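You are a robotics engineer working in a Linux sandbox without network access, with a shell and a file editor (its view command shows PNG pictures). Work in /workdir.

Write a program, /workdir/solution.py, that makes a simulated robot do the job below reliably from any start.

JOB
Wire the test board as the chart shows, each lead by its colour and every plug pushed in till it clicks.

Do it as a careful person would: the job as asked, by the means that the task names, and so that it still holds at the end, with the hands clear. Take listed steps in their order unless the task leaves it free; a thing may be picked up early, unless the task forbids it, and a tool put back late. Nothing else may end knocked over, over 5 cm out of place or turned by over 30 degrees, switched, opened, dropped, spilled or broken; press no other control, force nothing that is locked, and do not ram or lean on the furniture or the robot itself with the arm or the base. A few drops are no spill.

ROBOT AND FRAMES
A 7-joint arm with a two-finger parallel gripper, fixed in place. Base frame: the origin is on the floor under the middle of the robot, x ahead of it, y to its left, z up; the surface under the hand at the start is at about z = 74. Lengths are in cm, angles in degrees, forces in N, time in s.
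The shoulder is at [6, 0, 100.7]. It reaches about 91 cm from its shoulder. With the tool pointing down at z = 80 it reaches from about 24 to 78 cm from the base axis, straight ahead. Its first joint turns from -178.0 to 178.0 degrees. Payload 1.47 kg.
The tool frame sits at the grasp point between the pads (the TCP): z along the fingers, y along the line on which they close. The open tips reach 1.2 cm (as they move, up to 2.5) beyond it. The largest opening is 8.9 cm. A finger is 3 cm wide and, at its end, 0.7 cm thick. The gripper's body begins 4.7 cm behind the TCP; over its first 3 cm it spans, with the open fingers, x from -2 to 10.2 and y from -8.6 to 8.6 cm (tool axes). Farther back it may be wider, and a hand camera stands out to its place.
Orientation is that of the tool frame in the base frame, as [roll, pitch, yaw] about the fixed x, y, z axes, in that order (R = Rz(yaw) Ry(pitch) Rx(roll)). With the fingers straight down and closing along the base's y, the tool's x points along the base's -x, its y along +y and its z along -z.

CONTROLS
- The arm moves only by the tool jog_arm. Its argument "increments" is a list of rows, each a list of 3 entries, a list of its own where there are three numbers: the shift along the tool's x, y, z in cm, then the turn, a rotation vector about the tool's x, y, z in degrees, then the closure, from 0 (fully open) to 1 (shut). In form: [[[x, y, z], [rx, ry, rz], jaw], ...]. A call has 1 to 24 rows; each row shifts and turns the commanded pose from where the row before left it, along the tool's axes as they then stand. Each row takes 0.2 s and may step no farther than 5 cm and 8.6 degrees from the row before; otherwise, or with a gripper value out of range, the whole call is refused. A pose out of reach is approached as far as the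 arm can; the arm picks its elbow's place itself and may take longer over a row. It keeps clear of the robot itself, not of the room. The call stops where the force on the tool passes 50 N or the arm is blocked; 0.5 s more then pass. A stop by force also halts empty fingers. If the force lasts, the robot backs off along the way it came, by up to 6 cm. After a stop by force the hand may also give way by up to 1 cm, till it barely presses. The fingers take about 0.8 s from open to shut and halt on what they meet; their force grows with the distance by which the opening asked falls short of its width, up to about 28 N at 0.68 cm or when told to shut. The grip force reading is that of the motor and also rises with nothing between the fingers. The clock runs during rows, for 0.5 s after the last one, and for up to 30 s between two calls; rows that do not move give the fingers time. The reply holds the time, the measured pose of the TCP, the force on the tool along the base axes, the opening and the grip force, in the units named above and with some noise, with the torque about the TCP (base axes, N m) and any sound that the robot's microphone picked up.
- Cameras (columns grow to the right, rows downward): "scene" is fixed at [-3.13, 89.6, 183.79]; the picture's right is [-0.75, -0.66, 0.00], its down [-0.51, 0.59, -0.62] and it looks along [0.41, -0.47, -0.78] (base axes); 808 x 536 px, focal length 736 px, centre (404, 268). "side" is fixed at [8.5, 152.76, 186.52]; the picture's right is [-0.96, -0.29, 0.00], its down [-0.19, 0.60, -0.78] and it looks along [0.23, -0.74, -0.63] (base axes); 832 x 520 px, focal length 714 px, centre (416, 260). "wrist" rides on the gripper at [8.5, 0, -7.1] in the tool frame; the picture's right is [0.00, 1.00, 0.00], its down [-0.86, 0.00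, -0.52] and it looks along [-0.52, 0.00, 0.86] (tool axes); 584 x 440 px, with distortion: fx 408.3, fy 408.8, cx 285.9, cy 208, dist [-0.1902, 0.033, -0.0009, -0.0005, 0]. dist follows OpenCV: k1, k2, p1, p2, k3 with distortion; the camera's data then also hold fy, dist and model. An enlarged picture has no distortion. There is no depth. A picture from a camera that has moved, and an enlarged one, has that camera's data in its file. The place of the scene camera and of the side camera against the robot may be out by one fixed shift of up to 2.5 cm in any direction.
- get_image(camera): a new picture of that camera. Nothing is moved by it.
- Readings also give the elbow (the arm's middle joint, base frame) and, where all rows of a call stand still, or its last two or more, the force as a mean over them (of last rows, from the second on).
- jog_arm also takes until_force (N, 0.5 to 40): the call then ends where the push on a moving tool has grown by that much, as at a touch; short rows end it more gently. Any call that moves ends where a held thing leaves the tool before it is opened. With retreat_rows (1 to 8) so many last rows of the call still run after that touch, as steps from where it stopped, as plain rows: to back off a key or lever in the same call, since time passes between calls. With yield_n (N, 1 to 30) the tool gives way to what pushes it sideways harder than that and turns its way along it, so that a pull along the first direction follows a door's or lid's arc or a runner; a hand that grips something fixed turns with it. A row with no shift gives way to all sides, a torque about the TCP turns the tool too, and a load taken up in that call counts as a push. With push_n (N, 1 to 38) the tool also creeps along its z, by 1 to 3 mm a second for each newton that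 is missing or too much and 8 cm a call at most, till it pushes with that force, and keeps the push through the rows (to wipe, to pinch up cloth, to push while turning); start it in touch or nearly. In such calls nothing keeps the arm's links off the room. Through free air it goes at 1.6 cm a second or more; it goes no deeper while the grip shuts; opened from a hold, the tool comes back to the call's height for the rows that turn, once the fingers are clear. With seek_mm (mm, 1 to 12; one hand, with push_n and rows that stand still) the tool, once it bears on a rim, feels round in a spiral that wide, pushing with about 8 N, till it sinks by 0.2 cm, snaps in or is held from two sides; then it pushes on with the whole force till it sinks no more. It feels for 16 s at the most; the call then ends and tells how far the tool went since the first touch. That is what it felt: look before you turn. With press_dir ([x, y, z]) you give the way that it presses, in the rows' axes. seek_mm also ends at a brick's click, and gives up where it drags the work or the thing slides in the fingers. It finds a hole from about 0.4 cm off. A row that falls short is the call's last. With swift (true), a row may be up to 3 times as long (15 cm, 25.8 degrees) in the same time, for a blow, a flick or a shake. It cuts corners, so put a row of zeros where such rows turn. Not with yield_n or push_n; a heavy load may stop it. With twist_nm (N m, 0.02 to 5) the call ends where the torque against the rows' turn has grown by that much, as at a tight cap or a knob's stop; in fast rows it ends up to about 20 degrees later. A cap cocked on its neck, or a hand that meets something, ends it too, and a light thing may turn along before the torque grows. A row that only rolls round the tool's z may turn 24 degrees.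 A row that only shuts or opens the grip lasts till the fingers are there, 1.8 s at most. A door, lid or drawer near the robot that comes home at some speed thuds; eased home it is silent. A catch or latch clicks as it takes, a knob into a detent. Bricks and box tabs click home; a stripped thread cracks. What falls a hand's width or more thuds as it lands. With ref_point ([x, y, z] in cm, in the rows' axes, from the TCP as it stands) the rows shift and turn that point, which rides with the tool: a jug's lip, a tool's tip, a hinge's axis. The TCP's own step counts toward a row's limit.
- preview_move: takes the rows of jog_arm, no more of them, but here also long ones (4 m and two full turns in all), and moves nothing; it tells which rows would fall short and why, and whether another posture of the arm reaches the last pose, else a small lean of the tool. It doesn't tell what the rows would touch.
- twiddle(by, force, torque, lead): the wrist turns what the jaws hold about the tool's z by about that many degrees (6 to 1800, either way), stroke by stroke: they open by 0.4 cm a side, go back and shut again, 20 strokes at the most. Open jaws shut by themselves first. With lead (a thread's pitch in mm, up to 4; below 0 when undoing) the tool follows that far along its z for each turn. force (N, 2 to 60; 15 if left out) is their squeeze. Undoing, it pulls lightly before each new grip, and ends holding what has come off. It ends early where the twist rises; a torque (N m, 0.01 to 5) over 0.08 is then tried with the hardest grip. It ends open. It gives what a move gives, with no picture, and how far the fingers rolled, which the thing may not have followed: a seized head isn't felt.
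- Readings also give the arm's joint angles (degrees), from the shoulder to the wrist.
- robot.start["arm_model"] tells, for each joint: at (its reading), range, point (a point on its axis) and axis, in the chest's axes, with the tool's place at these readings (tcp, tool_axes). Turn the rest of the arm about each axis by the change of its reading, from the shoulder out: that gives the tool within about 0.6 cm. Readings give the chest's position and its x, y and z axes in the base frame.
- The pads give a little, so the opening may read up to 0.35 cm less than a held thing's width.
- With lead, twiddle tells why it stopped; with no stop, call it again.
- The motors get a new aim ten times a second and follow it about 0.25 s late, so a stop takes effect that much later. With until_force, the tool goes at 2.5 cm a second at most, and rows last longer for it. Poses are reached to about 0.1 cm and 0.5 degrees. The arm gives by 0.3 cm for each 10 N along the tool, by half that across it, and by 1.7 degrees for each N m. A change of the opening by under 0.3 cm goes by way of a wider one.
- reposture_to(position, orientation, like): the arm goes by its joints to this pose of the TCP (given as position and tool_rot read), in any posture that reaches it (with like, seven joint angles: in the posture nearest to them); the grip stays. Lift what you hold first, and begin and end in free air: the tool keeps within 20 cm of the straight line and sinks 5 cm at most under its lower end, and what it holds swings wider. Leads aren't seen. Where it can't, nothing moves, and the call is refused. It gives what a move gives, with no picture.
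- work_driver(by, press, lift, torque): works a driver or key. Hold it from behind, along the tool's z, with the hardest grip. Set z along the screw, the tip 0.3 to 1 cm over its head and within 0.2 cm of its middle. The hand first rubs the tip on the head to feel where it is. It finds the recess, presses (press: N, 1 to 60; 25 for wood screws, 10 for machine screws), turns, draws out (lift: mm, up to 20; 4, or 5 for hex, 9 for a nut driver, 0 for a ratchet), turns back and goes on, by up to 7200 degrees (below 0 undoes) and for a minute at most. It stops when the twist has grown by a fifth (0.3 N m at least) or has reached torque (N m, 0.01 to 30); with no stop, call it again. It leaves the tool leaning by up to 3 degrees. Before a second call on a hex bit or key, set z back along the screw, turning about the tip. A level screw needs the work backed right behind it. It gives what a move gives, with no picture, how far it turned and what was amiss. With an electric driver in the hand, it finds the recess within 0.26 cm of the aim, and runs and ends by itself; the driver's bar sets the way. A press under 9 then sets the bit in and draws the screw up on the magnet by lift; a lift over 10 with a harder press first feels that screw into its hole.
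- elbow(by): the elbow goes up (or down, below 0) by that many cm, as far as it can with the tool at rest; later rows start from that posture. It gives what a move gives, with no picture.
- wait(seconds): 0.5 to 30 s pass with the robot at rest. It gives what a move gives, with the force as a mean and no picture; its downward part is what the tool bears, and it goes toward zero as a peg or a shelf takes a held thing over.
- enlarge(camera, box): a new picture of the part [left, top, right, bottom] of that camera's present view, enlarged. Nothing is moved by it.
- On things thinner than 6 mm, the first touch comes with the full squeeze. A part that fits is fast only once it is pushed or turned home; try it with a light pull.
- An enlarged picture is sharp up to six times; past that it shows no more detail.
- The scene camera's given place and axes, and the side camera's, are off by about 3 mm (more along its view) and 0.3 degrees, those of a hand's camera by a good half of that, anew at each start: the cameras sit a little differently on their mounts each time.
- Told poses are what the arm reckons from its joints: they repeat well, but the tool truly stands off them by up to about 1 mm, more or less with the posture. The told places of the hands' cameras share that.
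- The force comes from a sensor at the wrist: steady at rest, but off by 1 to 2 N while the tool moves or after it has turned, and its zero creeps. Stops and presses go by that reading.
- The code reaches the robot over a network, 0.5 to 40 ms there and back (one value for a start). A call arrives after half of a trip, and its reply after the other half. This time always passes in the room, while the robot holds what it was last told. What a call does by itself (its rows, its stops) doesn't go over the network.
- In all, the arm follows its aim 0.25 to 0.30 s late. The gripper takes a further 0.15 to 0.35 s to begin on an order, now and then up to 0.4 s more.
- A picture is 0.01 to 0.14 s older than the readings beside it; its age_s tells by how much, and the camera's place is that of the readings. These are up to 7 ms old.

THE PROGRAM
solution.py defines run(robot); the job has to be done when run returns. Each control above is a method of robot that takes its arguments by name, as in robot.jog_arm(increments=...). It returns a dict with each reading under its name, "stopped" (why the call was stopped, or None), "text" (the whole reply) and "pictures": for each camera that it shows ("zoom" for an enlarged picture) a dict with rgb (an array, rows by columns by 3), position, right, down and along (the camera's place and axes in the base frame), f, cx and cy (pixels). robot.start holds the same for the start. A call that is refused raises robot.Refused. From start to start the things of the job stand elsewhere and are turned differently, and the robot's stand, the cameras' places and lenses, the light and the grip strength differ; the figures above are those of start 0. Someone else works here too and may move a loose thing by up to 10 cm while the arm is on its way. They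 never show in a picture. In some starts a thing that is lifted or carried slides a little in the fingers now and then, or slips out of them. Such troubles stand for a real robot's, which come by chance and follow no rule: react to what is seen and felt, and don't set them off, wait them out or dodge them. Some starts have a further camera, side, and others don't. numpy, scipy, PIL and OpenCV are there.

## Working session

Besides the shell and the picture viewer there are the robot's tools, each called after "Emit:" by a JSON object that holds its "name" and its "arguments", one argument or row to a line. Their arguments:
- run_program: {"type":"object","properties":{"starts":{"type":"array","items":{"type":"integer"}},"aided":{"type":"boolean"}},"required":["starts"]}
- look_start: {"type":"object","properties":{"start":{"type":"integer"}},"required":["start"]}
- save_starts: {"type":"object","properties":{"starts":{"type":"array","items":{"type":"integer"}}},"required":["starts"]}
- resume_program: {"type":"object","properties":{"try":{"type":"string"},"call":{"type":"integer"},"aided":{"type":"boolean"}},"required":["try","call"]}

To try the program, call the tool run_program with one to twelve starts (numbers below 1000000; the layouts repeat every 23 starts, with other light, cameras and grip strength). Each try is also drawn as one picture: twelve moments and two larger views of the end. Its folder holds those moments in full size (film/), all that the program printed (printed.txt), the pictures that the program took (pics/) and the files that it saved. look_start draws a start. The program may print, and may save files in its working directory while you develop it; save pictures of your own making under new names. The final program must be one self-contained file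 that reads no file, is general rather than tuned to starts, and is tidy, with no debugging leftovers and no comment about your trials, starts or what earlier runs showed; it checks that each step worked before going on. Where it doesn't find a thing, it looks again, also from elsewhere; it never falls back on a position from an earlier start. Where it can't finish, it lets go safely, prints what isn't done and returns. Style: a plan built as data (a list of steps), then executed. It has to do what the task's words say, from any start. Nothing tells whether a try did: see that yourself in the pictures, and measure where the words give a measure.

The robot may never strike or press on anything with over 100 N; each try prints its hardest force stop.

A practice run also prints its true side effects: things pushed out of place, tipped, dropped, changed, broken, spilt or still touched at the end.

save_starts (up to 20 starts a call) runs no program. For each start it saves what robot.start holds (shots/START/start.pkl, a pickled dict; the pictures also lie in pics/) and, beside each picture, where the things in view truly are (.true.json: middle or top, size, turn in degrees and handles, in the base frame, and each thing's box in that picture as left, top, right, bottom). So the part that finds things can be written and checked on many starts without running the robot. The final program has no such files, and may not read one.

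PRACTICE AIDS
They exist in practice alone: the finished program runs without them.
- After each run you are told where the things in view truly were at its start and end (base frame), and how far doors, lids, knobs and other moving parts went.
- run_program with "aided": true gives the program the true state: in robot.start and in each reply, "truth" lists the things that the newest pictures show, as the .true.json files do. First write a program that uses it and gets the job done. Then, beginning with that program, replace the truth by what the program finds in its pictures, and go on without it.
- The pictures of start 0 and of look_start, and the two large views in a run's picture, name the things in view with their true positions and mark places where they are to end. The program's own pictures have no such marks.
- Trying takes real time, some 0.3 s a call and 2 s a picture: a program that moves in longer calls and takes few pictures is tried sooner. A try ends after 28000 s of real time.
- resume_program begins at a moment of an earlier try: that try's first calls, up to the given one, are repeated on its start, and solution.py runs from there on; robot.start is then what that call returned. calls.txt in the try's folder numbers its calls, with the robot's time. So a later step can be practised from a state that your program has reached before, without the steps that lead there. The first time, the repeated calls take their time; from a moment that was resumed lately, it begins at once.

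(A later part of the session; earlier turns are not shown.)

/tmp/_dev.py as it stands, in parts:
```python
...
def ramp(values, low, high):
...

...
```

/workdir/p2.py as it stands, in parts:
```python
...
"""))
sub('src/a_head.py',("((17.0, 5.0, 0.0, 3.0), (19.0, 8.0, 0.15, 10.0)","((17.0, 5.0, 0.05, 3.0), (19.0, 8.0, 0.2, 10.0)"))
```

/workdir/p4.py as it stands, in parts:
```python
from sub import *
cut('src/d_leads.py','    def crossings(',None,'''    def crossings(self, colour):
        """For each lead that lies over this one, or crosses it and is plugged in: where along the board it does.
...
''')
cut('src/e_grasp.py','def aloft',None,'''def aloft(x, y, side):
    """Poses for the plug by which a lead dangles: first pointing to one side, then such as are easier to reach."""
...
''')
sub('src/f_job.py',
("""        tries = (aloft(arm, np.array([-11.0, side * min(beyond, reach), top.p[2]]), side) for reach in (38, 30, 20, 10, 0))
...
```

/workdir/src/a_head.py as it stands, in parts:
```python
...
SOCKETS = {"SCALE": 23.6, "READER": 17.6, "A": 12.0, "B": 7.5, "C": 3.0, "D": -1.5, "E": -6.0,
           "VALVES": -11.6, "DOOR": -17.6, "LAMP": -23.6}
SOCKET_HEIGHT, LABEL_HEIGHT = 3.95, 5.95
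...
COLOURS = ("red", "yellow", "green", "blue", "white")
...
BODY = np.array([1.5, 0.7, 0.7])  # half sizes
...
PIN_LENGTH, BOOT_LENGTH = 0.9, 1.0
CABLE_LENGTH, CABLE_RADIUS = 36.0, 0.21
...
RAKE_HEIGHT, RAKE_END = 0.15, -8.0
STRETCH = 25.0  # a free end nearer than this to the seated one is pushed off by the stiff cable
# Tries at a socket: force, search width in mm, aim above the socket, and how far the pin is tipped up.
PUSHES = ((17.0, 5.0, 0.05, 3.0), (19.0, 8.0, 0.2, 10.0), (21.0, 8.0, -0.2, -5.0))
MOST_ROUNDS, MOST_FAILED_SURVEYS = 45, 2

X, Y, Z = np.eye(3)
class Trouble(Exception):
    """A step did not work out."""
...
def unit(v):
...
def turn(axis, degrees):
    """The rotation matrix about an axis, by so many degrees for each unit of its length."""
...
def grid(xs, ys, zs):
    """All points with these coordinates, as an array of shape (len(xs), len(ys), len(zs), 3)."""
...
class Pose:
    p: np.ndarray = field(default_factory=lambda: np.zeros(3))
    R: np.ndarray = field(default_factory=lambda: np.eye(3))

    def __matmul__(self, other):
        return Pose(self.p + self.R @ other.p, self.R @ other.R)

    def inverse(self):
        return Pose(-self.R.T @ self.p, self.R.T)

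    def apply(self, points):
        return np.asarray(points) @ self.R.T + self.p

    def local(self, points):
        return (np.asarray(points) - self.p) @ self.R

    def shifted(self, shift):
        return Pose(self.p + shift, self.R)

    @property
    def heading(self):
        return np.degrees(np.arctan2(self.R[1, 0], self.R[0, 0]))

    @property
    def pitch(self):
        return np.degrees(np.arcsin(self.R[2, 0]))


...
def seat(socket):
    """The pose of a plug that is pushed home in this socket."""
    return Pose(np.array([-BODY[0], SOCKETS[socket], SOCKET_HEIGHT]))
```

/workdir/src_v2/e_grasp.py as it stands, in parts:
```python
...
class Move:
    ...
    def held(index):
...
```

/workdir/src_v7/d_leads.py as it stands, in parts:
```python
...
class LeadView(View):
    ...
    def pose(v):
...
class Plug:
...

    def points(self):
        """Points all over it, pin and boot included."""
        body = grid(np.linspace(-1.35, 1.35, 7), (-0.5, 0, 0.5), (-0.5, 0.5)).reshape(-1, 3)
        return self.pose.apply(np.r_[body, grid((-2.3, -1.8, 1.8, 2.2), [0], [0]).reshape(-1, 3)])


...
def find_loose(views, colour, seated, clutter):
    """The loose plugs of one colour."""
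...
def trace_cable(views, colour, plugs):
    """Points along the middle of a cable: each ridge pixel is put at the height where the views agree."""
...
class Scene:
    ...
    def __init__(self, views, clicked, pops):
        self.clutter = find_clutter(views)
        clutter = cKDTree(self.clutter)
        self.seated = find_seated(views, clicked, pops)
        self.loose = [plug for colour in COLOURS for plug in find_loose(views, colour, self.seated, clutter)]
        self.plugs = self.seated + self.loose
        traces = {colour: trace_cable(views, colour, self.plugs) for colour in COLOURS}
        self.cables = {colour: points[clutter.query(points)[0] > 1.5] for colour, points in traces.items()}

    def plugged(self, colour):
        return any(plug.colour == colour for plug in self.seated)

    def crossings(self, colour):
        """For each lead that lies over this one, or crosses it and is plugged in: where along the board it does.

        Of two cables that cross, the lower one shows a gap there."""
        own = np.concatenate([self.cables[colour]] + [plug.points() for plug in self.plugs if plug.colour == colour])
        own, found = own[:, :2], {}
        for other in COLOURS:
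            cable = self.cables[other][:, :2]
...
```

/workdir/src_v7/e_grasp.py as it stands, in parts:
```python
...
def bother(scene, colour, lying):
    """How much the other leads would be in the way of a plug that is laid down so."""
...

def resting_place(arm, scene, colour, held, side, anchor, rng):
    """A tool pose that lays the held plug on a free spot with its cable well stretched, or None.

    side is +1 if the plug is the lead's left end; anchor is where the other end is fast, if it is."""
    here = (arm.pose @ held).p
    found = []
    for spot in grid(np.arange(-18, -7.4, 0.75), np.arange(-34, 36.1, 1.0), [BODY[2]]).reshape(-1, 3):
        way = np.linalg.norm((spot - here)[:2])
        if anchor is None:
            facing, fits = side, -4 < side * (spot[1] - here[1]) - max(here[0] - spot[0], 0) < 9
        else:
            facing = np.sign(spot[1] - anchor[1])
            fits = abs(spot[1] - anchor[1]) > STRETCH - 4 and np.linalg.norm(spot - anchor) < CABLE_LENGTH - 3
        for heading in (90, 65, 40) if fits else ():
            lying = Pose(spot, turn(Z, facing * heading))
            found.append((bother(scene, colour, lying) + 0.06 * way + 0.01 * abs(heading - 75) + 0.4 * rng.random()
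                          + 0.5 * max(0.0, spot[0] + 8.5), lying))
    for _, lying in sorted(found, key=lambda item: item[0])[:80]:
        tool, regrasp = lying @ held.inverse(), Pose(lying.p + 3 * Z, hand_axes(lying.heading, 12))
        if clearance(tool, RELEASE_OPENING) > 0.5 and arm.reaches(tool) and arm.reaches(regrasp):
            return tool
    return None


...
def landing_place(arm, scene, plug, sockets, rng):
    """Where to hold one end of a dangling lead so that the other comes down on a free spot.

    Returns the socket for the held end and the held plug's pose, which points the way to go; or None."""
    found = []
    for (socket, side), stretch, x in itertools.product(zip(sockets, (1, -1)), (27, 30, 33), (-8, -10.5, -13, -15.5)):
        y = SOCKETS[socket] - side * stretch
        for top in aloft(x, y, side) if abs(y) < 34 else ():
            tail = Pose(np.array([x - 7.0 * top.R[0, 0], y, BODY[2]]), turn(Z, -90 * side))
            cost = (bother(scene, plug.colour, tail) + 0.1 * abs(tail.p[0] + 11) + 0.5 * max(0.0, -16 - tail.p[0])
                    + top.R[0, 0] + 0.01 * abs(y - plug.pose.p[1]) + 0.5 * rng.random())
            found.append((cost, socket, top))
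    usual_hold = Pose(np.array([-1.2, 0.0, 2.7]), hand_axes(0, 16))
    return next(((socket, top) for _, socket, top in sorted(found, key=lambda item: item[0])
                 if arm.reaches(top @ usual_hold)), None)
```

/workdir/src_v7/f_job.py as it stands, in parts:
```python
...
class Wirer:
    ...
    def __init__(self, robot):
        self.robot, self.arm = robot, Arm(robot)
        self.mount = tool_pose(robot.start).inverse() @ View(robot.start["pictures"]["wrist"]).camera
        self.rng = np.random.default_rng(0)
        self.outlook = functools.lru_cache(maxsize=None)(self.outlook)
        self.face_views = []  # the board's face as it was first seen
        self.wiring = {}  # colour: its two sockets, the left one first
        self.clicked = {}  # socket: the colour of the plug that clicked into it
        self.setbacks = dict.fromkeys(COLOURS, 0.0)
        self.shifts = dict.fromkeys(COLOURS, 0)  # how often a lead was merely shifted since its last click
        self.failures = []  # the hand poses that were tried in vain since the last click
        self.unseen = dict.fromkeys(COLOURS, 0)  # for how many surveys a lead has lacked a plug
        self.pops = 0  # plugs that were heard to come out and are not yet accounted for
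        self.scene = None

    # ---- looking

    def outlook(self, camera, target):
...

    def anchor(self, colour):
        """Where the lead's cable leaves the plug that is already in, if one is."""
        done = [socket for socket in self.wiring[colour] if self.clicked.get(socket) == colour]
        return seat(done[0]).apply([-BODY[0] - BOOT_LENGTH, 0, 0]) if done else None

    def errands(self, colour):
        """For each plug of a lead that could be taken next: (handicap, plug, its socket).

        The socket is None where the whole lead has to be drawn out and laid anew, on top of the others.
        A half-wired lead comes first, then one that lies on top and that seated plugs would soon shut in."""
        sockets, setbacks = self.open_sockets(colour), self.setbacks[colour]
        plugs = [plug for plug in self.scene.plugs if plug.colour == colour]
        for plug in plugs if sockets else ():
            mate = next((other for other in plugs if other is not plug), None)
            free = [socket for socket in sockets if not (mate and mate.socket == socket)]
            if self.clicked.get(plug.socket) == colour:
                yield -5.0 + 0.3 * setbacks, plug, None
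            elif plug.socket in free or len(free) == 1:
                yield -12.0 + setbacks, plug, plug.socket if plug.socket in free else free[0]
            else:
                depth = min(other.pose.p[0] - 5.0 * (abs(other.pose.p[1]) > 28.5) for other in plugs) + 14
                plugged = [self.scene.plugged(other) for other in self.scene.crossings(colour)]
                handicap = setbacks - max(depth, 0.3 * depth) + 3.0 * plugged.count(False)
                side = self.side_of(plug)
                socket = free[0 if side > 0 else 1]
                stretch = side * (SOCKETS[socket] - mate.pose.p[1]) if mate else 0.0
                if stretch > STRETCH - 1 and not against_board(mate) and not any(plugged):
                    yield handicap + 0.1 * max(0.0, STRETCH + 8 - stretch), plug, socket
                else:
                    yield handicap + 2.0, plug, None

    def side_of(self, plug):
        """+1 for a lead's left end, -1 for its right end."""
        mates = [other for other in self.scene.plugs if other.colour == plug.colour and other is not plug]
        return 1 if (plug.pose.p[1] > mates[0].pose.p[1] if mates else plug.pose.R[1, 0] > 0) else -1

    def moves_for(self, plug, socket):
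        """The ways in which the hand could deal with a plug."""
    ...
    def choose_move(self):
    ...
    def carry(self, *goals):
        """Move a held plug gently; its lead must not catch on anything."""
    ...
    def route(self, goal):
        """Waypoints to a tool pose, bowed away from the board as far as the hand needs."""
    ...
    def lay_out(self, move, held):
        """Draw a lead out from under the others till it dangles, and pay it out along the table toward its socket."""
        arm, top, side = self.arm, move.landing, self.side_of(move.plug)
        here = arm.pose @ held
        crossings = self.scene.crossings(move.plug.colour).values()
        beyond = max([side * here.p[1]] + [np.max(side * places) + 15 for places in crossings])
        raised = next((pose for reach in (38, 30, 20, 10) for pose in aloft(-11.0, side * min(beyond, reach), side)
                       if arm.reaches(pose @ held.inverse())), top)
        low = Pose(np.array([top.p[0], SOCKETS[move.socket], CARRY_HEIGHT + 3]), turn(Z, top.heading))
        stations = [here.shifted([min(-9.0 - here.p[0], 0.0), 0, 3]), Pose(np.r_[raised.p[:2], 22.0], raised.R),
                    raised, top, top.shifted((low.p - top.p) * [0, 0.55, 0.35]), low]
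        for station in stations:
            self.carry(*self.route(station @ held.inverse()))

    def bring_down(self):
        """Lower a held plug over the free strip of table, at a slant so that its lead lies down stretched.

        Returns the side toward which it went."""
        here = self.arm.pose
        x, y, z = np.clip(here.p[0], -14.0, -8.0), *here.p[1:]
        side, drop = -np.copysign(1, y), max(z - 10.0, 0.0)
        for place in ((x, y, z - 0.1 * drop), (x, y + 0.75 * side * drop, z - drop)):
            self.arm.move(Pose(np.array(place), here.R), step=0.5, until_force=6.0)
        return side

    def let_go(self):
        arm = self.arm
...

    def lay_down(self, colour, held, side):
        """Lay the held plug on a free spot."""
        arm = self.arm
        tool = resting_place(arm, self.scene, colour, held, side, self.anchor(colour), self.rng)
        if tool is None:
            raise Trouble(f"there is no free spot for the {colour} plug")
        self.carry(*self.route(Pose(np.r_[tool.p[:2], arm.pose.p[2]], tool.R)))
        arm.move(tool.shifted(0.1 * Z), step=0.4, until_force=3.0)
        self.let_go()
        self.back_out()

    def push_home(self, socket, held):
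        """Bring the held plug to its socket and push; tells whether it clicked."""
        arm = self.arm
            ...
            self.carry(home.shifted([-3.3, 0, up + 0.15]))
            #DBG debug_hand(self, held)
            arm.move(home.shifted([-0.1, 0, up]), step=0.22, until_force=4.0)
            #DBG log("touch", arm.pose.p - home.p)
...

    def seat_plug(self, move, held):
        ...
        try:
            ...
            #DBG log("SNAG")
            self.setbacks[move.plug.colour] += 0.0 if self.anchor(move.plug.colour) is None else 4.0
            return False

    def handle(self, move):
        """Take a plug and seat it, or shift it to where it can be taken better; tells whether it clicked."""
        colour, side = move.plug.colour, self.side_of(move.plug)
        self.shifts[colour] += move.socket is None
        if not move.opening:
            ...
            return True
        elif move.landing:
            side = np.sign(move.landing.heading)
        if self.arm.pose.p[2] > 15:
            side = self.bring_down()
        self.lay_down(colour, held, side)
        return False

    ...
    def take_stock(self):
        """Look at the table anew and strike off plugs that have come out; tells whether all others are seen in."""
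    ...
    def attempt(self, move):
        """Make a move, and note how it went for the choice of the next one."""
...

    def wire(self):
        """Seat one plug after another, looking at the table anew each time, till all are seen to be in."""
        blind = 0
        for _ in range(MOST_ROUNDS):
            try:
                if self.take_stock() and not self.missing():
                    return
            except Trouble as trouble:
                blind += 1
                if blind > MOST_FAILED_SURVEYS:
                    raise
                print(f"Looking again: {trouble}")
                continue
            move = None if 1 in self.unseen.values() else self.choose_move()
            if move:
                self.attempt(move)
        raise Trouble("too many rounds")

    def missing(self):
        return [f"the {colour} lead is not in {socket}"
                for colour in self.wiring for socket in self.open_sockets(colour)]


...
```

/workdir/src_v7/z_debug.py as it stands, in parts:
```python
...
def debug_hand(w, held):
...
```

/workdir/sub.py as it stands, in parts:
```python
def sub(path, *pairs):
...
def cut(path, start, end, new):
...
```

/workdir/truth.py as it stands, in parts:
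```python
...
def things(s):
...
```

View /workdir/v/all.jpg

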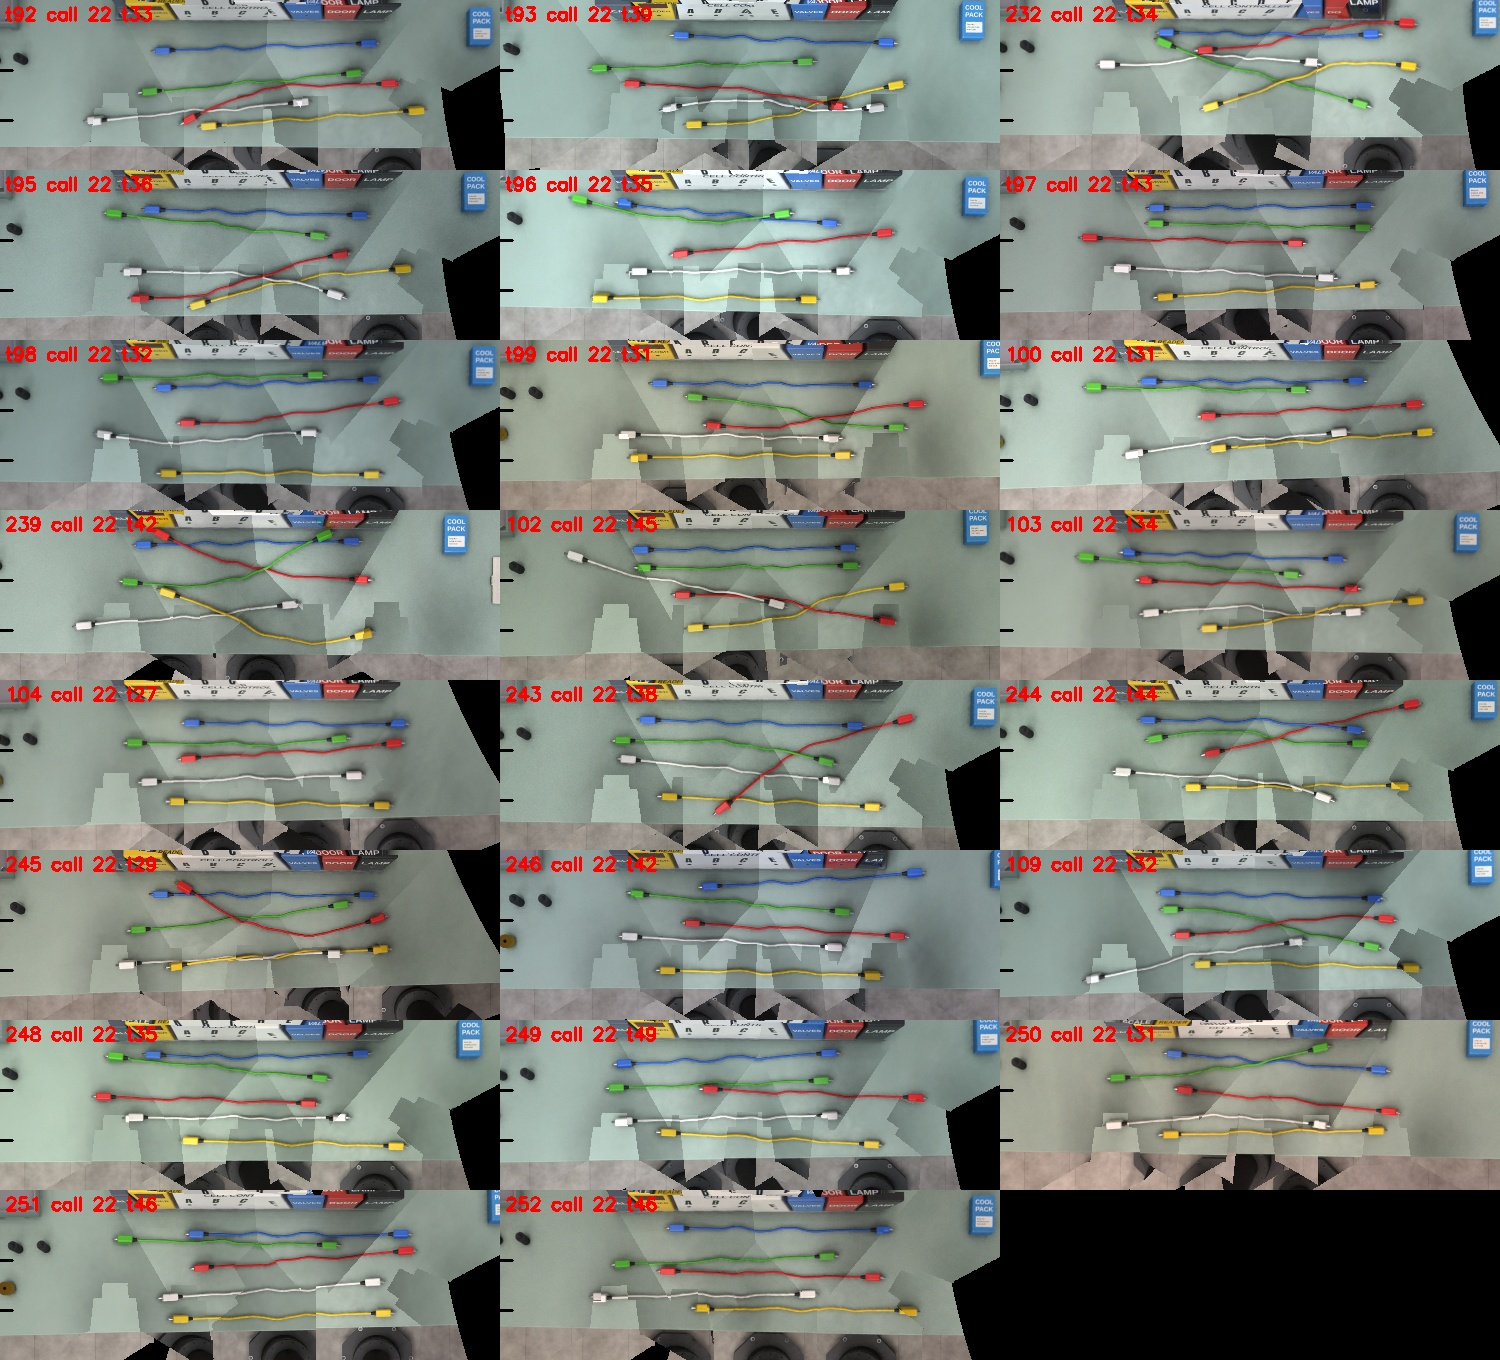

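```bash
cd /workdir; python3 - <<'E'
from sub import *
sub('src/a_head.py',
("STRETCH = 25.0 ","SAFE_STRIP = 16.5  # farther than this from the board, a lead is near the table's edge\nSTRETCH = 25.0 "),
("MOST_ROUNDS, MOST_FAILED_SURVEYS = 45, 2\n","MOST_ROUNDS, MOST_IDLE_ROUNDS = 45, 8\n"))
sub('src/d_leads.py',
("""        self.loose = [plug for colour in COLOURS for plug in find_loose(views, colour, self.seated, clutter)]
        self.plugs = self.seated + self.loose
        traces = {colour: trace_cable(views, colour, self.plugs) for colour in COLOURS}
        self.cables = {colour: points[clutter.query(points)[0] > 1.5] for colour, points in traces.items()}
""","""        loose = [plug for colour in COLOURS for plug in find_loose(views, colour, self.seated, clutter)]
        traces = {colour: trace_cable(views, colour, self.seated + loose) for colour in COLOURS}
        self.cables = {colour: points[clutter.query(points)[0] > 1.5] for colour, points in traces.items()}
        self.loose = [plug for plug in loose if self.has_cable(plug)]
        self.plugs = self.seated + self.loose

    def has_cable(self, plug):
        \"\"\"Whether a cable of its colour runs up to it, as it does not to other small things.\"\"\"
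        return np.sum(np.abs(np.linalg.norm(self.cables[plug.colour] - plug.pose.p, axis=1) - 7.0) < 4.5) >= 5

    def exposure(self, colour):
        \"\"\"From 0 to 1, how easily a loose lead could be pushed over the table's edge.\"\"\"
        outermost, quarter = np.percentile(-self.cables[colour][:, 0], (97, 75)) - SAFE_STRIP
        return float(max(ramp(quarter, 0, 2), ramp(outermost, 3.5, 5.5)))
"""),
("""    def points(self):
        \"\"\"Points all over it""","""    @property
    def outlet(self):
        return outlet(self.pose)

    def points(self):
        \"\"\"Points all over it"""))
sub('src/d_leads.py',("""    @property
    def outlet(self):
        return outlet(self.pose)

""",""))
sub('src/a_head.py',("""    return Pose(np.array([-BODY[0], SOCKETS[socket], SOCKET_HEIGHT]))
""","""    return Pose(np.array([-BODY[0], SOCKETS[socket], SOCKET_HEIGHT]))


def outlet(plug_pose):
    \"\"\"Where the cable leaves a plug.\"\"\"
    return plug_pose.apply([-BODY[0] - BOOT_LENGTH, 0, 0])
"""))
cut('src/e_grasp.py','def resting_place(','    for _, lying in sorted(found','''def bowing(one_end, other_end):
    """A cost for how near to the table's edge a cable would bow out between these two ends."""
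    chord = min(np.linalg.norm((one_end - other_end)[:2]), CABLE_LENGTH)
    reach = np.sqrt(3 / 8 * chord * (CABLE_LENGTH - chord)) - (one_end[0] + other_end[0]) / 2
    return 0.4 * max(0.0, reach - SAFE_STRIP)


def resting_place(arm, scene, colour, held, far_end, fast, rng):
    """A tool pose that lays the held plug on a free spot with its cable well stretched, or None.

    far_end is where the cable's other end was last known to be; unless that is fast, it may be dragged along."""
    here = (arm.pose @ held).p
    side = np.copysign(1, here[1] - far_end[1])
    slack = CABLE_LENGTH - np.linalg.norm((far_end - here)[:2])
    far_end = far_end + min(slack, 0) * unit(far_end - here) * (not fast)
    found = []
    for spot in grid(np.arange(-18, -7.4, 0.75), np.arange(-34, 36.1, 1.0), [BODY[2]]).reshape(-1, 3):
        way = np.linalg.norm((spot - here)[:2])
        if fast:
            facing = np.sign(spot[1] - far_end[1])
            fits = abs(spot[1] - far_end[1]) > STRETCH - 4 and np.linalg.norm(spot - far_end) < CABLE_LENGTH - 3
        else:
            facing, fits = side, -4 < side * (spot[1] - here[1]) - max(here[0] - spot[0], 0) < 9 + max(slack, 0)
        for heading in (90, 65, 40) if fits else ():
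            lying = Pose(spot, turn(Z, facing * heading))
            found.append((bother(scene, colour, lying) + bowing(outlet(lying), far_end) + 0.06 * way
                          + 0.015 * abs(heading - 80) + 0.5 * max(0.0, spot[0] + 8.5) + 0.4 * rng.random(), lying))
''')
sub('src/e_grasp.py',
("""            cost = (bother(scene, plug.colour, tail) + 0.1 * abs(tail.p[0] + 11) + 0.5 * max(0.0, -16 - tail.p[0])
                    + top.R[0, 0] + 0.01 * abs(y - plug.pose.p[1]) + 0.5 * rng.random())
""","""            cost = (bother(scene, plug.colour, tail) + bowing(outlet(tail), outlet(seat(socket)))
                    + 0.1 * abs(tail.p[0] + 11) + 0.5 * max(0.0, -SAFE_STRIP - tail.p[0])
                    + top.R[0, 0] + 0.01 * abs(y - plug.pose.p[1]) + 0.5 * rng.random())
"""))
sub('src/f_job.py',
("""        self.scene = None

""","""        self.scene = None
        self.far_end = None  # where the cable's other end lies, while a plug is held

"""),
("""    def anchor(self, colour):
        \"\"\"Where the lead's cable leaves the plug that is already in, if one is.\"\"\"
        done = [socket for socket in self.wiring[colour] if self.clicked.get(socket) == colour]
        return seat(done[0]).apply([-BODY[0] - BOOT_LENGTH, 0, 0]) if done else None

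""","""    def anchored(self, colour):
        return colour in self.clicked.values()

    def mate_of(self, plug):
        \"\"\"The plug at the lead's other end, or None if it was not seen.\"\"\"
        return next((other for other in self.scene.plugs if other.colour == plug.colour and other is not plug), None)

    def side_of(self, plug):
        \"\"\"+1 for a lead's left end, -1 for its right end.\"\"\"
        mate = self.mate_of(plug)
        return 1 if (plug.pose.p[1] > mate.pose.p[1] if mate else plug.pose.R[1, 0] > 0) else -1

"""),
("""    def side_of(self, plug):
        \"\"\"+1 for a lead's left end, -1 for its right end.\"\"\"
        mates = [other for other in self.scene.plugs if other.colour == plug.colour and other is not plug]
        return 1 if (plug.pose.p[1] > mates[0].pose.p[1] if mates else plug.pose.R[1, 0] > 0) else -1

""",""),
("""        A half-wired lead comes first, then one that lies on top and that seated plugs would soon shut in.\"\"\"
""","""        A half-wired lead comes first, then one near the table's edge, then one that seated plugs
        would soon shut in; a lead that lies under others has to wait.\"\"\"
"""),
("""            mate = next((other for other in plugs if other is not plug), None)
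""","""            mate = self.mate_of(plug)
"""),
("""                handicap = setbacks - max(depth, 0.3 * depth) + 3.0 * plugged.count(False)
""","""                urgency = max(min(depth, 8.0), 0.3 * depth) + 0.0
                urgency = max(depth, 0.3 * depth) if not self.scene.exposure(colour) else max(depth, 11.0 * self.scene.exposure(colour))
                handicap = setbacks - urgency + 3.0 * plugged.count(False)
"""),
("""                    yield handicap + 0.1 * max(0.0, STRETCH + 8 - stretch), plug, socket
""","""                    slack = 0.1 * max(0.0, STRETCH + 8 - stretch)
                    yield handicap + slack + bowing(outlet(seat(socket)), outlet(mate.pose)), plug, socket
"""),
("""            self.carry(*self.route(station @ held.inverse()))

""","""            self.carry(*self.route(station @ held.inverse()))
        self.far_end = top.p * [1, 1, 0]

"""),
("""        \"\"\"Lower a held plug over the free strip of table, at a slant so that its lead lies down stretched.

        Returns the side toward which it went.\"\"\"
""","""        \"\"\"Lower a held plug over the free strip of table, at a slant so that its lead lies down stretched.\"\"\"
"""),
("""        return side

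""","""        return np.array([x, y, 0.0])

"""),
("""    def lay_down(self, colour, held, side):""","""    def lay_down(self, colour, held):"""),
("""        tool = resting_place(arm, self.scene, colour, held, side, self.anchor(colour), self.rng)
""","""        if arm.pose.p[2] > 15:
            self.bring_down()
        tool = resting_place(arm, self.scene, colour, held, self.far_end, self.anchored(colour), self.rng)
"""),
("""            self.setbacks[move.plug.colour] += 0.0 if self.anchor(move.plug.colour) is None else 4.0
""","""            self.setbacks[move.plug.colour] += 4.0 * self.anchored(move.plug.colour)
"""),
("""        colour, side = move.plug.colour, self.side_of(move.plug)
""","""        colour, mate = move.plug.colour, self.mate_of(move.plug)
"""),
("""        #DBG debug_hand(self, held)
        if move.socket is None or""","""        self.far_end = outlet(mate.pose) if mate else move.plug.pose.p - self.side_of(move.plug) * CABLE_LENGTH * Y
        #DBG debug_hand(self, held)
        if move.socket is None or"""),
("""        elif move.landing:
            side = np.sign(move.landing.heading)
        if self.arm.pose.p[2] > 15:
            side = self.bring_down()
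        self.lay_down(colour, held, side)
""","""        self.lay_down(colour, held)
"""))
sub('src/f_job.py',
("""                urgency = max(min(depth, 8.0), 0.3 * depth) + 0.0
                urgency = max(depth, 0.3 * depth) if not self.scene.exposure(colour) else max(depth, 11.0 * self.scene.exposure(colour))
""","""                urgency = max(depth, 0.3 * depth, 13.0 * self.scene.exposure(colour) - 2.0)
"""),
("""        return np.array([x, y, 0.0])

""","""        if self.far_end is not None and not fast:
            self.far_end = np.array([x, y, 0.0])

"""))
sub('src/f_job.py',
("""        if self.far_end is not None and not fast:
            self.far_end = np.array([x, y, 0.0])

""","""        return np.array([x, y, 0.0])

"""),
("""its lead lies down stretched.\"\"\"
""","""its lead lies down stretched.

        Returns the spot over which it began.\"\"\"
"""),
("""        if arm.pose.p[2] > 15:
            self.bring_down()
        tool =""","""        if arm.pose.p[2] > 15:
            below = self.bring_down()
            self.far_end = self.far_end if self.anchored(colour) else below
        tool ="""))
cut('src/f_job.py','    def wire(self):','    def missing(self):','''    def wire(self):
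        """Seat one plug after another, looking at the table anew each time, till all are seen to be in."""
        idle = 0
        for _ in range(MOST_ROUNDS):
            move = None
            try:
                if self.take_stock() and not self.missing():
                    return
                if 1 not in self.unseen.values():
                    move = self.choose_move()
            except Trouble as trouble:
                print(f"Looking again: {trouble}")
            idle = 0 if move else idle + 1
            if move:
                self.attempt(move)
            elif idle >= MOST_IDLE_ROUNDS:
                raise Trouble("no further plug can be found or reached")
        raise Trouble("too many rounds")

''')
E
./build.sh dev; grep -n "anchor" src/*.py; sed -n '/def errands/,/def moves_for/p;/def handle/,/def recover/p' src/f_job.py
```

```text
src/f_job.py:155:    def anchored(self, colour):
src/f_job.py:369:            self.far_end = self.far_end if self.anchored(colour) else below
src/f_job.py:370:        tool = resting_place(arm, self.scene, colour, held, self.far_end, self.anchored(colour), self.rng)
src/f_job.py:411:            self.setbacks[move.plug.colour] += 4.0 * self.anchored(move.plug.colour)
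    def errands(self, colour):
        """For each plug of a lead that could be taken next: (handicap, plug, its socket).

        The socket is None where the whole lead has to be drawn out and laid anew, on top of the others.
        A half-wired lead comes first, then one near the table's edge, then one that seated plugs
        would soon shut in; a lead that lies under others has to wait."""
        sockets, setbacks = self.open_sockets(colour), self.setbacks[colour]
        plugs = [plug for plug in self.scene.plugs if plug.colour == colour]
        for plug in plugs if sockets else ():
            mate = self.mate_of(plug)
            free = [socket for socket in sockets if not (mate and mate.socket == socket)]
            if self.clicked.get(plug.socket) == colour:
                yield -5.0 + 0.3 * setbacks, plug, None
            elif plug.socket in free or len(free) == 1:
                yield -12.0 + setbacks, plug, plug.socket if plug.socket in free else free[0]
            else:
                depth = min(other.pose.p[0] - 5.0 * (abs(other.pose.p[1]) > 28.5) for other in plugs) + 14
                plugged = [self.scene.plugged(other) for other in self.scene.crossings(colour)]
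                urgency = max(depth, 0.3 * depth, 13.0 * self.scene.exposure(colour) - 2.0)
                handicap = setbacks - urgency + 3.0 * plugged.count(False)
                side = self.side_of(plug)
                socket = free[0 if side > 0 else 1]
                stretch = side * (SOCKETS[socket] - mate.pose.p[1]) if mate else 0.0
                if stretch > STRETCH - 1 and not against_board(mate) and not any(plugged):
                    slack = 0.1 * max(0.0, STRETCH + 8 - stretch)
                    yield handicap + slack + bowing(outlet(seat(socket)), outlet(mate.pose)), plug, socket
                else:
                    yield handicap + 2.0, plug, None

    def moves_for(self, plug, socket):
    def handle(self, move):
        """Take a plug and seat it, or shift it to where it can be taken better; tells whether it clicked."""
        colour, mate = move.plug.colour, self.mate_of(move.plug)
        self.shifts[colour] += move.socket is None
        if not move.opening:
            self.rake(move)
            return False
        held = self.take(move)
        self.far_end = outlet(mate.pose) if mate else move.plug.pose.p - self.side_of(move.plug) * CABLE_LENGTH * Y
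        #DBG debug_hand(self, held)
        if move.socket is None or self.arm.opening > 1.5:
            overboard = move.plug.pose.p[0] < -20 and self.unseen[colour]
            self.lift(move.plug, DANGLE_HEIGHT if overboard else 3.0)
        elif self.seat_plug(move, squared(held)):
            self.clicked[move.socket] = colour
            self.let_go()
            return True
        self.lay_down(colour, held)
        return False

    def recover(self):
```

```bash
cd /workdir && ls && wc -l src/*.py && cat build.sh && diff -r src_v7 src | head -400
```

```text
__pycache__
build.sh
camlib.py
dev.py
devdraw.py
layouts.pkl
lg.sh
lib0.py
mont.py
p1.py
p2.py
p3.py
p4.py
pics
pr.sh
replay.py
runs
seg.sh
shots
solution.py
solution_v7_final.py
src
src_v1
src_v2
src_v4
src_v5
src_v6
src_v7
start0
sub.py
t1.py
t10.py
t11.py
t12.py
t13.py
t14.py
t15.py
t16.py
t2.py
t20.py
t21.py
t22.py
t23.py
t24.py
t25.py
t3.py
t4.py
t5.py
t6.py
t7.py
t8.py
t9.py
t_coarse.py
t_finger.py
truth.py
tv.py
v
  159 src/a_head.py
  141 src/b2_arm.py
   70 src/b_view.py
  153 src/c_board.py
  300 src/d_leads.py
  317 src/e_grasp.py
  521 src/f_job.py
   28 src/x_gather.py
   57 src/x_push.py
   84 src/z_debug.py
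 1830 total
#!/bin/bash
# build.sh dev [extra]  |  build.sh final
cd /workdir/src
P="a_head.py b_view.py b2_arm.py c_board.py d_leads.py e_grasp.py f_job.py"
if [ "$1" = final ]; then cat $P | grep -v '#DBG' > ../solution.py
else cat $P z_debug.py ${2:+$2.py} | sed 's/#DBG //' > ../solution.py; fi
python3 -m py_compile ../solution.py
diff -r src_v7/a_head.py src/a_head.py
64a65
> SAFE_STRIP = 16.5  # farther than this from the board, a lead is near the table's edge
68c69
< MOST_ROUNDS, MOST_FAILED_SURVEYS = 45, 2
---
> MOST_ROUNDS, MOST_IDLE_ROUNDS = 45, 8
153a155,159
> 
> 
> def outlet(plug_pose):
>     """Where the cable leaves a plug."""
>     return plug_pose.apply([-BODY[0] - BOOT_LENGTH, 0, 0])
diff -r src_v7/d_leads.py src/d_leads.py
268,270c268,269
<         self.loose = [plug for colour in COLOURS for plug in find_loose(views, colour, self.seated, clutter)]
<         self.plugs = self.seated + self.loose
<         traces = {colour: trace_cable(views, colour, self.plugs) for colour in COLOURS}
---
>         loose = [plug for colour in COLOURS for plug in find_loose(views, colour, self.seated, clutter)]
>         traces = {colour: trace_cable(views, colour, self.seated + loose) for colour in COLOURS}
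271a271,281
>         self.loose = [plug for plug in loose if self.has_cable(plug)]
>         self.plugs = self.seated + self.loose
> 
>     def has_cable(self, plug):
>         """Whether a cable of its colour runs up to it, as it does not to other small things."""
>         return np.sum(np.abs(np.linalg.norm(self.cables[plug.colour] - plug.pose.p, axis=1) - 7.0) < 4.5) >= 5
> 
>     def exposure(self, colour):
>         """From 0 to 1, how easily a loose lead could be pushed over the table's edge."""
>         outermost, quarter = np.percentile(-self.cables[colour][:, 0], (97, 75)) - SAFE_STRIP
>         return float(max(ramp(quarter, 0, 2), ramp(outermost, 3.5, 5.5)))
diff -r src_v7/e_grasp.py src/e_grasp.py
262c262,269
< def resting_place(arm, scene, colour, held, side, anchor, rng):
---
> def bowing(one_end, other_end):
>     """A cost for how near to the table's edge a cable would bow out between these two ends."""
>     chord = min(np.linalg.norm((one_end - other_end)[:2]), CABLE_LENGTH)
>     reach = np.sqrt(3 / 8 * chord * (CABLE_LENGTH - chord)) - (one_end[0] + other_end[0]) / 2
>     return 0.4 * max(0.0, reach - SAFE_STRIP)
> 
> 
> def resting_place(arm, scene, colour, held, far_end, fast, rng):
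265c272
<     side is +1 if the plug is the lead's left end; anchor is where the other end is fast, if it is."""
---
>     far_end is where the cable's other end was last known to be; unless that is fast, it may be dragged along."""
266a274,276
>     side = np.copysign(1, here[1] - far_end[1])
>     slack = CABLE_LENGTH - np.linalg.norm((far_end - here)[:2])
>     far_end = far_end + min(slack, 0) * unit(far_end - here) * (not fast)
270,271c280,282
<         if anchor is None:
<             facing, fits = side, -4 < side * (spot[1] - here[1]) - max(here[0] - spot[0], 0) < 9
---
>         if fast:
>             facing = np.sign(spot[1] - far_end[1])
>             fits = abs(spot[1] - far_end[1]) > STRETCH - 4 and np.linalg.norm(spot - far_end) < CABLE_LENGTH - 3
273,274c284
<             facing = np.sign(spot[1] - anchor[1])
<             fits = abs(spot[1] - anchor[1]) > STRETCH - 4 and np.linalg.norm(spot - anchor) < CABLE_LENGTH - 3
---
>             facing, fits = side, -4 < side * (spot[1] - here[1]) - max(here[0] - spot[0], 0) < 9 + max(slack, 0)
277,278c287,288
<             found.append((bother(scene, colour, lying) + 0.06 * way + 0.01 * abs(heading - 75) + 0.4 * rng.random()
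<                           + 0.5 * max(0.0, spot[0] + 8.5), lying))
---
>             found.append((bother(scene, colour, lying) + bowing(outlet(lying), far_end) + 0.06 * way
>                           + 0.015 * abs(heading - 80) + 0.5 * max(0.0, spot[0] + 8.5) + 0.4 * rng.random(), lying))
301c311,312
<             cost = (bother(scene, plug.colour, tail) + 0.1 * abs(tail.p[0] + 11) + 0.5 * max(0.0, -16 - tail.p[0])
---
>             cost = (bother(scene, plug.colour, tail) + bowing(outlet(tail), outlet(seat(socket)))
>                     + 0.1 * abs(tail.p[0] + 11) + 0.5 * max(0.0, -SAFE_STRIP - tail.p[0])
diff -r src_v7/f_job.py src/f_job.py
21a22
>         self.far_end = None  # where the cable's other end lies, while a plug is held
154,157c155,165
<     def anchor(self, colour):
<         """Where the lead's cable leaves the plug that is already in, if one is."""
<         done = [socket for socket in self.wiring[colour] if self.clicked.get(socket) == colour]
<         return seat(done[0]).apply([-BODY[0] - BOOT_LENGTH, 0, 0]) if done else None
---
>     def anchored(self, colour):
>         return colour in self.clicked.values()
> 
>     def mate_of(self, plug):
>         """The plug at the lead's other end, or None if it was not seen."""
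>         return next((other for other in self.scene.plugs if other.colour == plug.colour and other is not plug), None)
> 
>     def side_of(self, plug):
>         """+1 for a lead's left end, -1 for its right end."""
>         mate = self.mate_of(plug)
>         return 1 if (plug.pose.p[1] > mate.pose.p[1] if mate else plug.pose.R[1, 0] > 0) else -1
163c171,172
<         A half-wired lead comes first, then one that lies on top and that seated plugs would soon shut in."""
---
>         A half-wired lead comes first, then one near the table's edge, then one that seated plugs
>         would soon shut in; a lead that lies under others has to wait."""
167c176
<             mate = next((other for other in plugs if other is not plug), None)
---
>             mate = self.mate_of(plug)
176c185,186
<                 handicap = setbacks - max(depth, 0.3 * depth) + 3.0 * plugged.count(False)
---
>                 urgency = max(depth, 0.3 * depth, 13.0 * self.scene.exposure(colour) - 2.0)
>                 handicap = setbacks - urgency + 3.0 * plugged.count(False)
181c191,192
<                     yield handicap + 0.1 * max(0.0, STRETCH + 8 - stretch), plug, socket
---
>                     slack = 0.1 * max(0.0, STRETCH + 8 - stretch)
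>                     yield handicap + slack + bowing(outlet(seat(socket)), outlet(mate.pose)), plug, socket
185,189d195
<     def side_of(self, plug):
<         """+1 for a lead's left end, -1 for its right end."""
<         mates = [other for other in self.scene.plugs if other.colour == plug.colour and other is not plug]
<         return 1 if (plug.pose.p[1] > mates[0].pose.p[1] if mates else plug.pose.R[1, 0] > 0) else -1
< 
339a346
>         self.far_end = top.p * [1, 1, 0]
344c351
<         Returns the side toward which it went."""
---
>         Returns the spot over which it began."""
350c357
<         return side
---
>         return np.array([x, y, 0.0])
357c364
<     def lay_down(self, colour, held, side):
---
>     def lay_down(self, colour, held):
360c367,370
<         tool = resting_place(arm, self.scene, colour, held, side, self.anchor(colour), self.rng)
---
>         if arm.pose.p[2] > 15:
>             below = self.bring_down()
>             self.far_end = self.far_end if self.anchored(colour) else below
>         tool = resting_place(arm, self.scene, colour, held, self.far_end, self.anchored(colour), self.rng)
401c411
<             self.setbacks[move.plug.colour] += 0.0 if self.anchor(move.plug.colour) is None else 4.0
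---
>             self.setbacks[move.plug.colour] += 4.0 * self.anchored(move.plug.colour)
406c416
<         colour, side = move.plug.colour, self.side_of(move.plug)
---
>         colour, mate = move.plug.colour, self.mate_of(move.plug)
411a422
>         self.far_end = outlet(mate.pose) if mate else move.plug.pose.p - self.side_of(move.plug) * CABLE_LENGTH * Y
420,424c431
<         elif move.landing:
<             side = np.sign(move.landing.heading)
<         if self.arm.pose.p[2] > 15:
<             side = self.bring_down()
<         self.lay_down(colour, held, side)
---
>         self.lay_down(colour, held)
472c479
<         blind = 0
---
>         idle = 0
473a481
>             move = None
476a485,486
>                 if 1 not in self.unseen.values():
>                     move = self.choose_move()
478,480d487
<                 blind += 1
<                 if blind > MOST_FAILED_SURVEYS:
<                     raise
482,483c489
<                 continue
<             move = None if 1 in self.unseen.values() else self.choose_move()
---
>             idle = 0 if move else idle + 1
485a492,493
>             elif idle >= MOST_IDLE_ROUNDS:
>                 raise Trouble("no further plug can be found or reached")
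```

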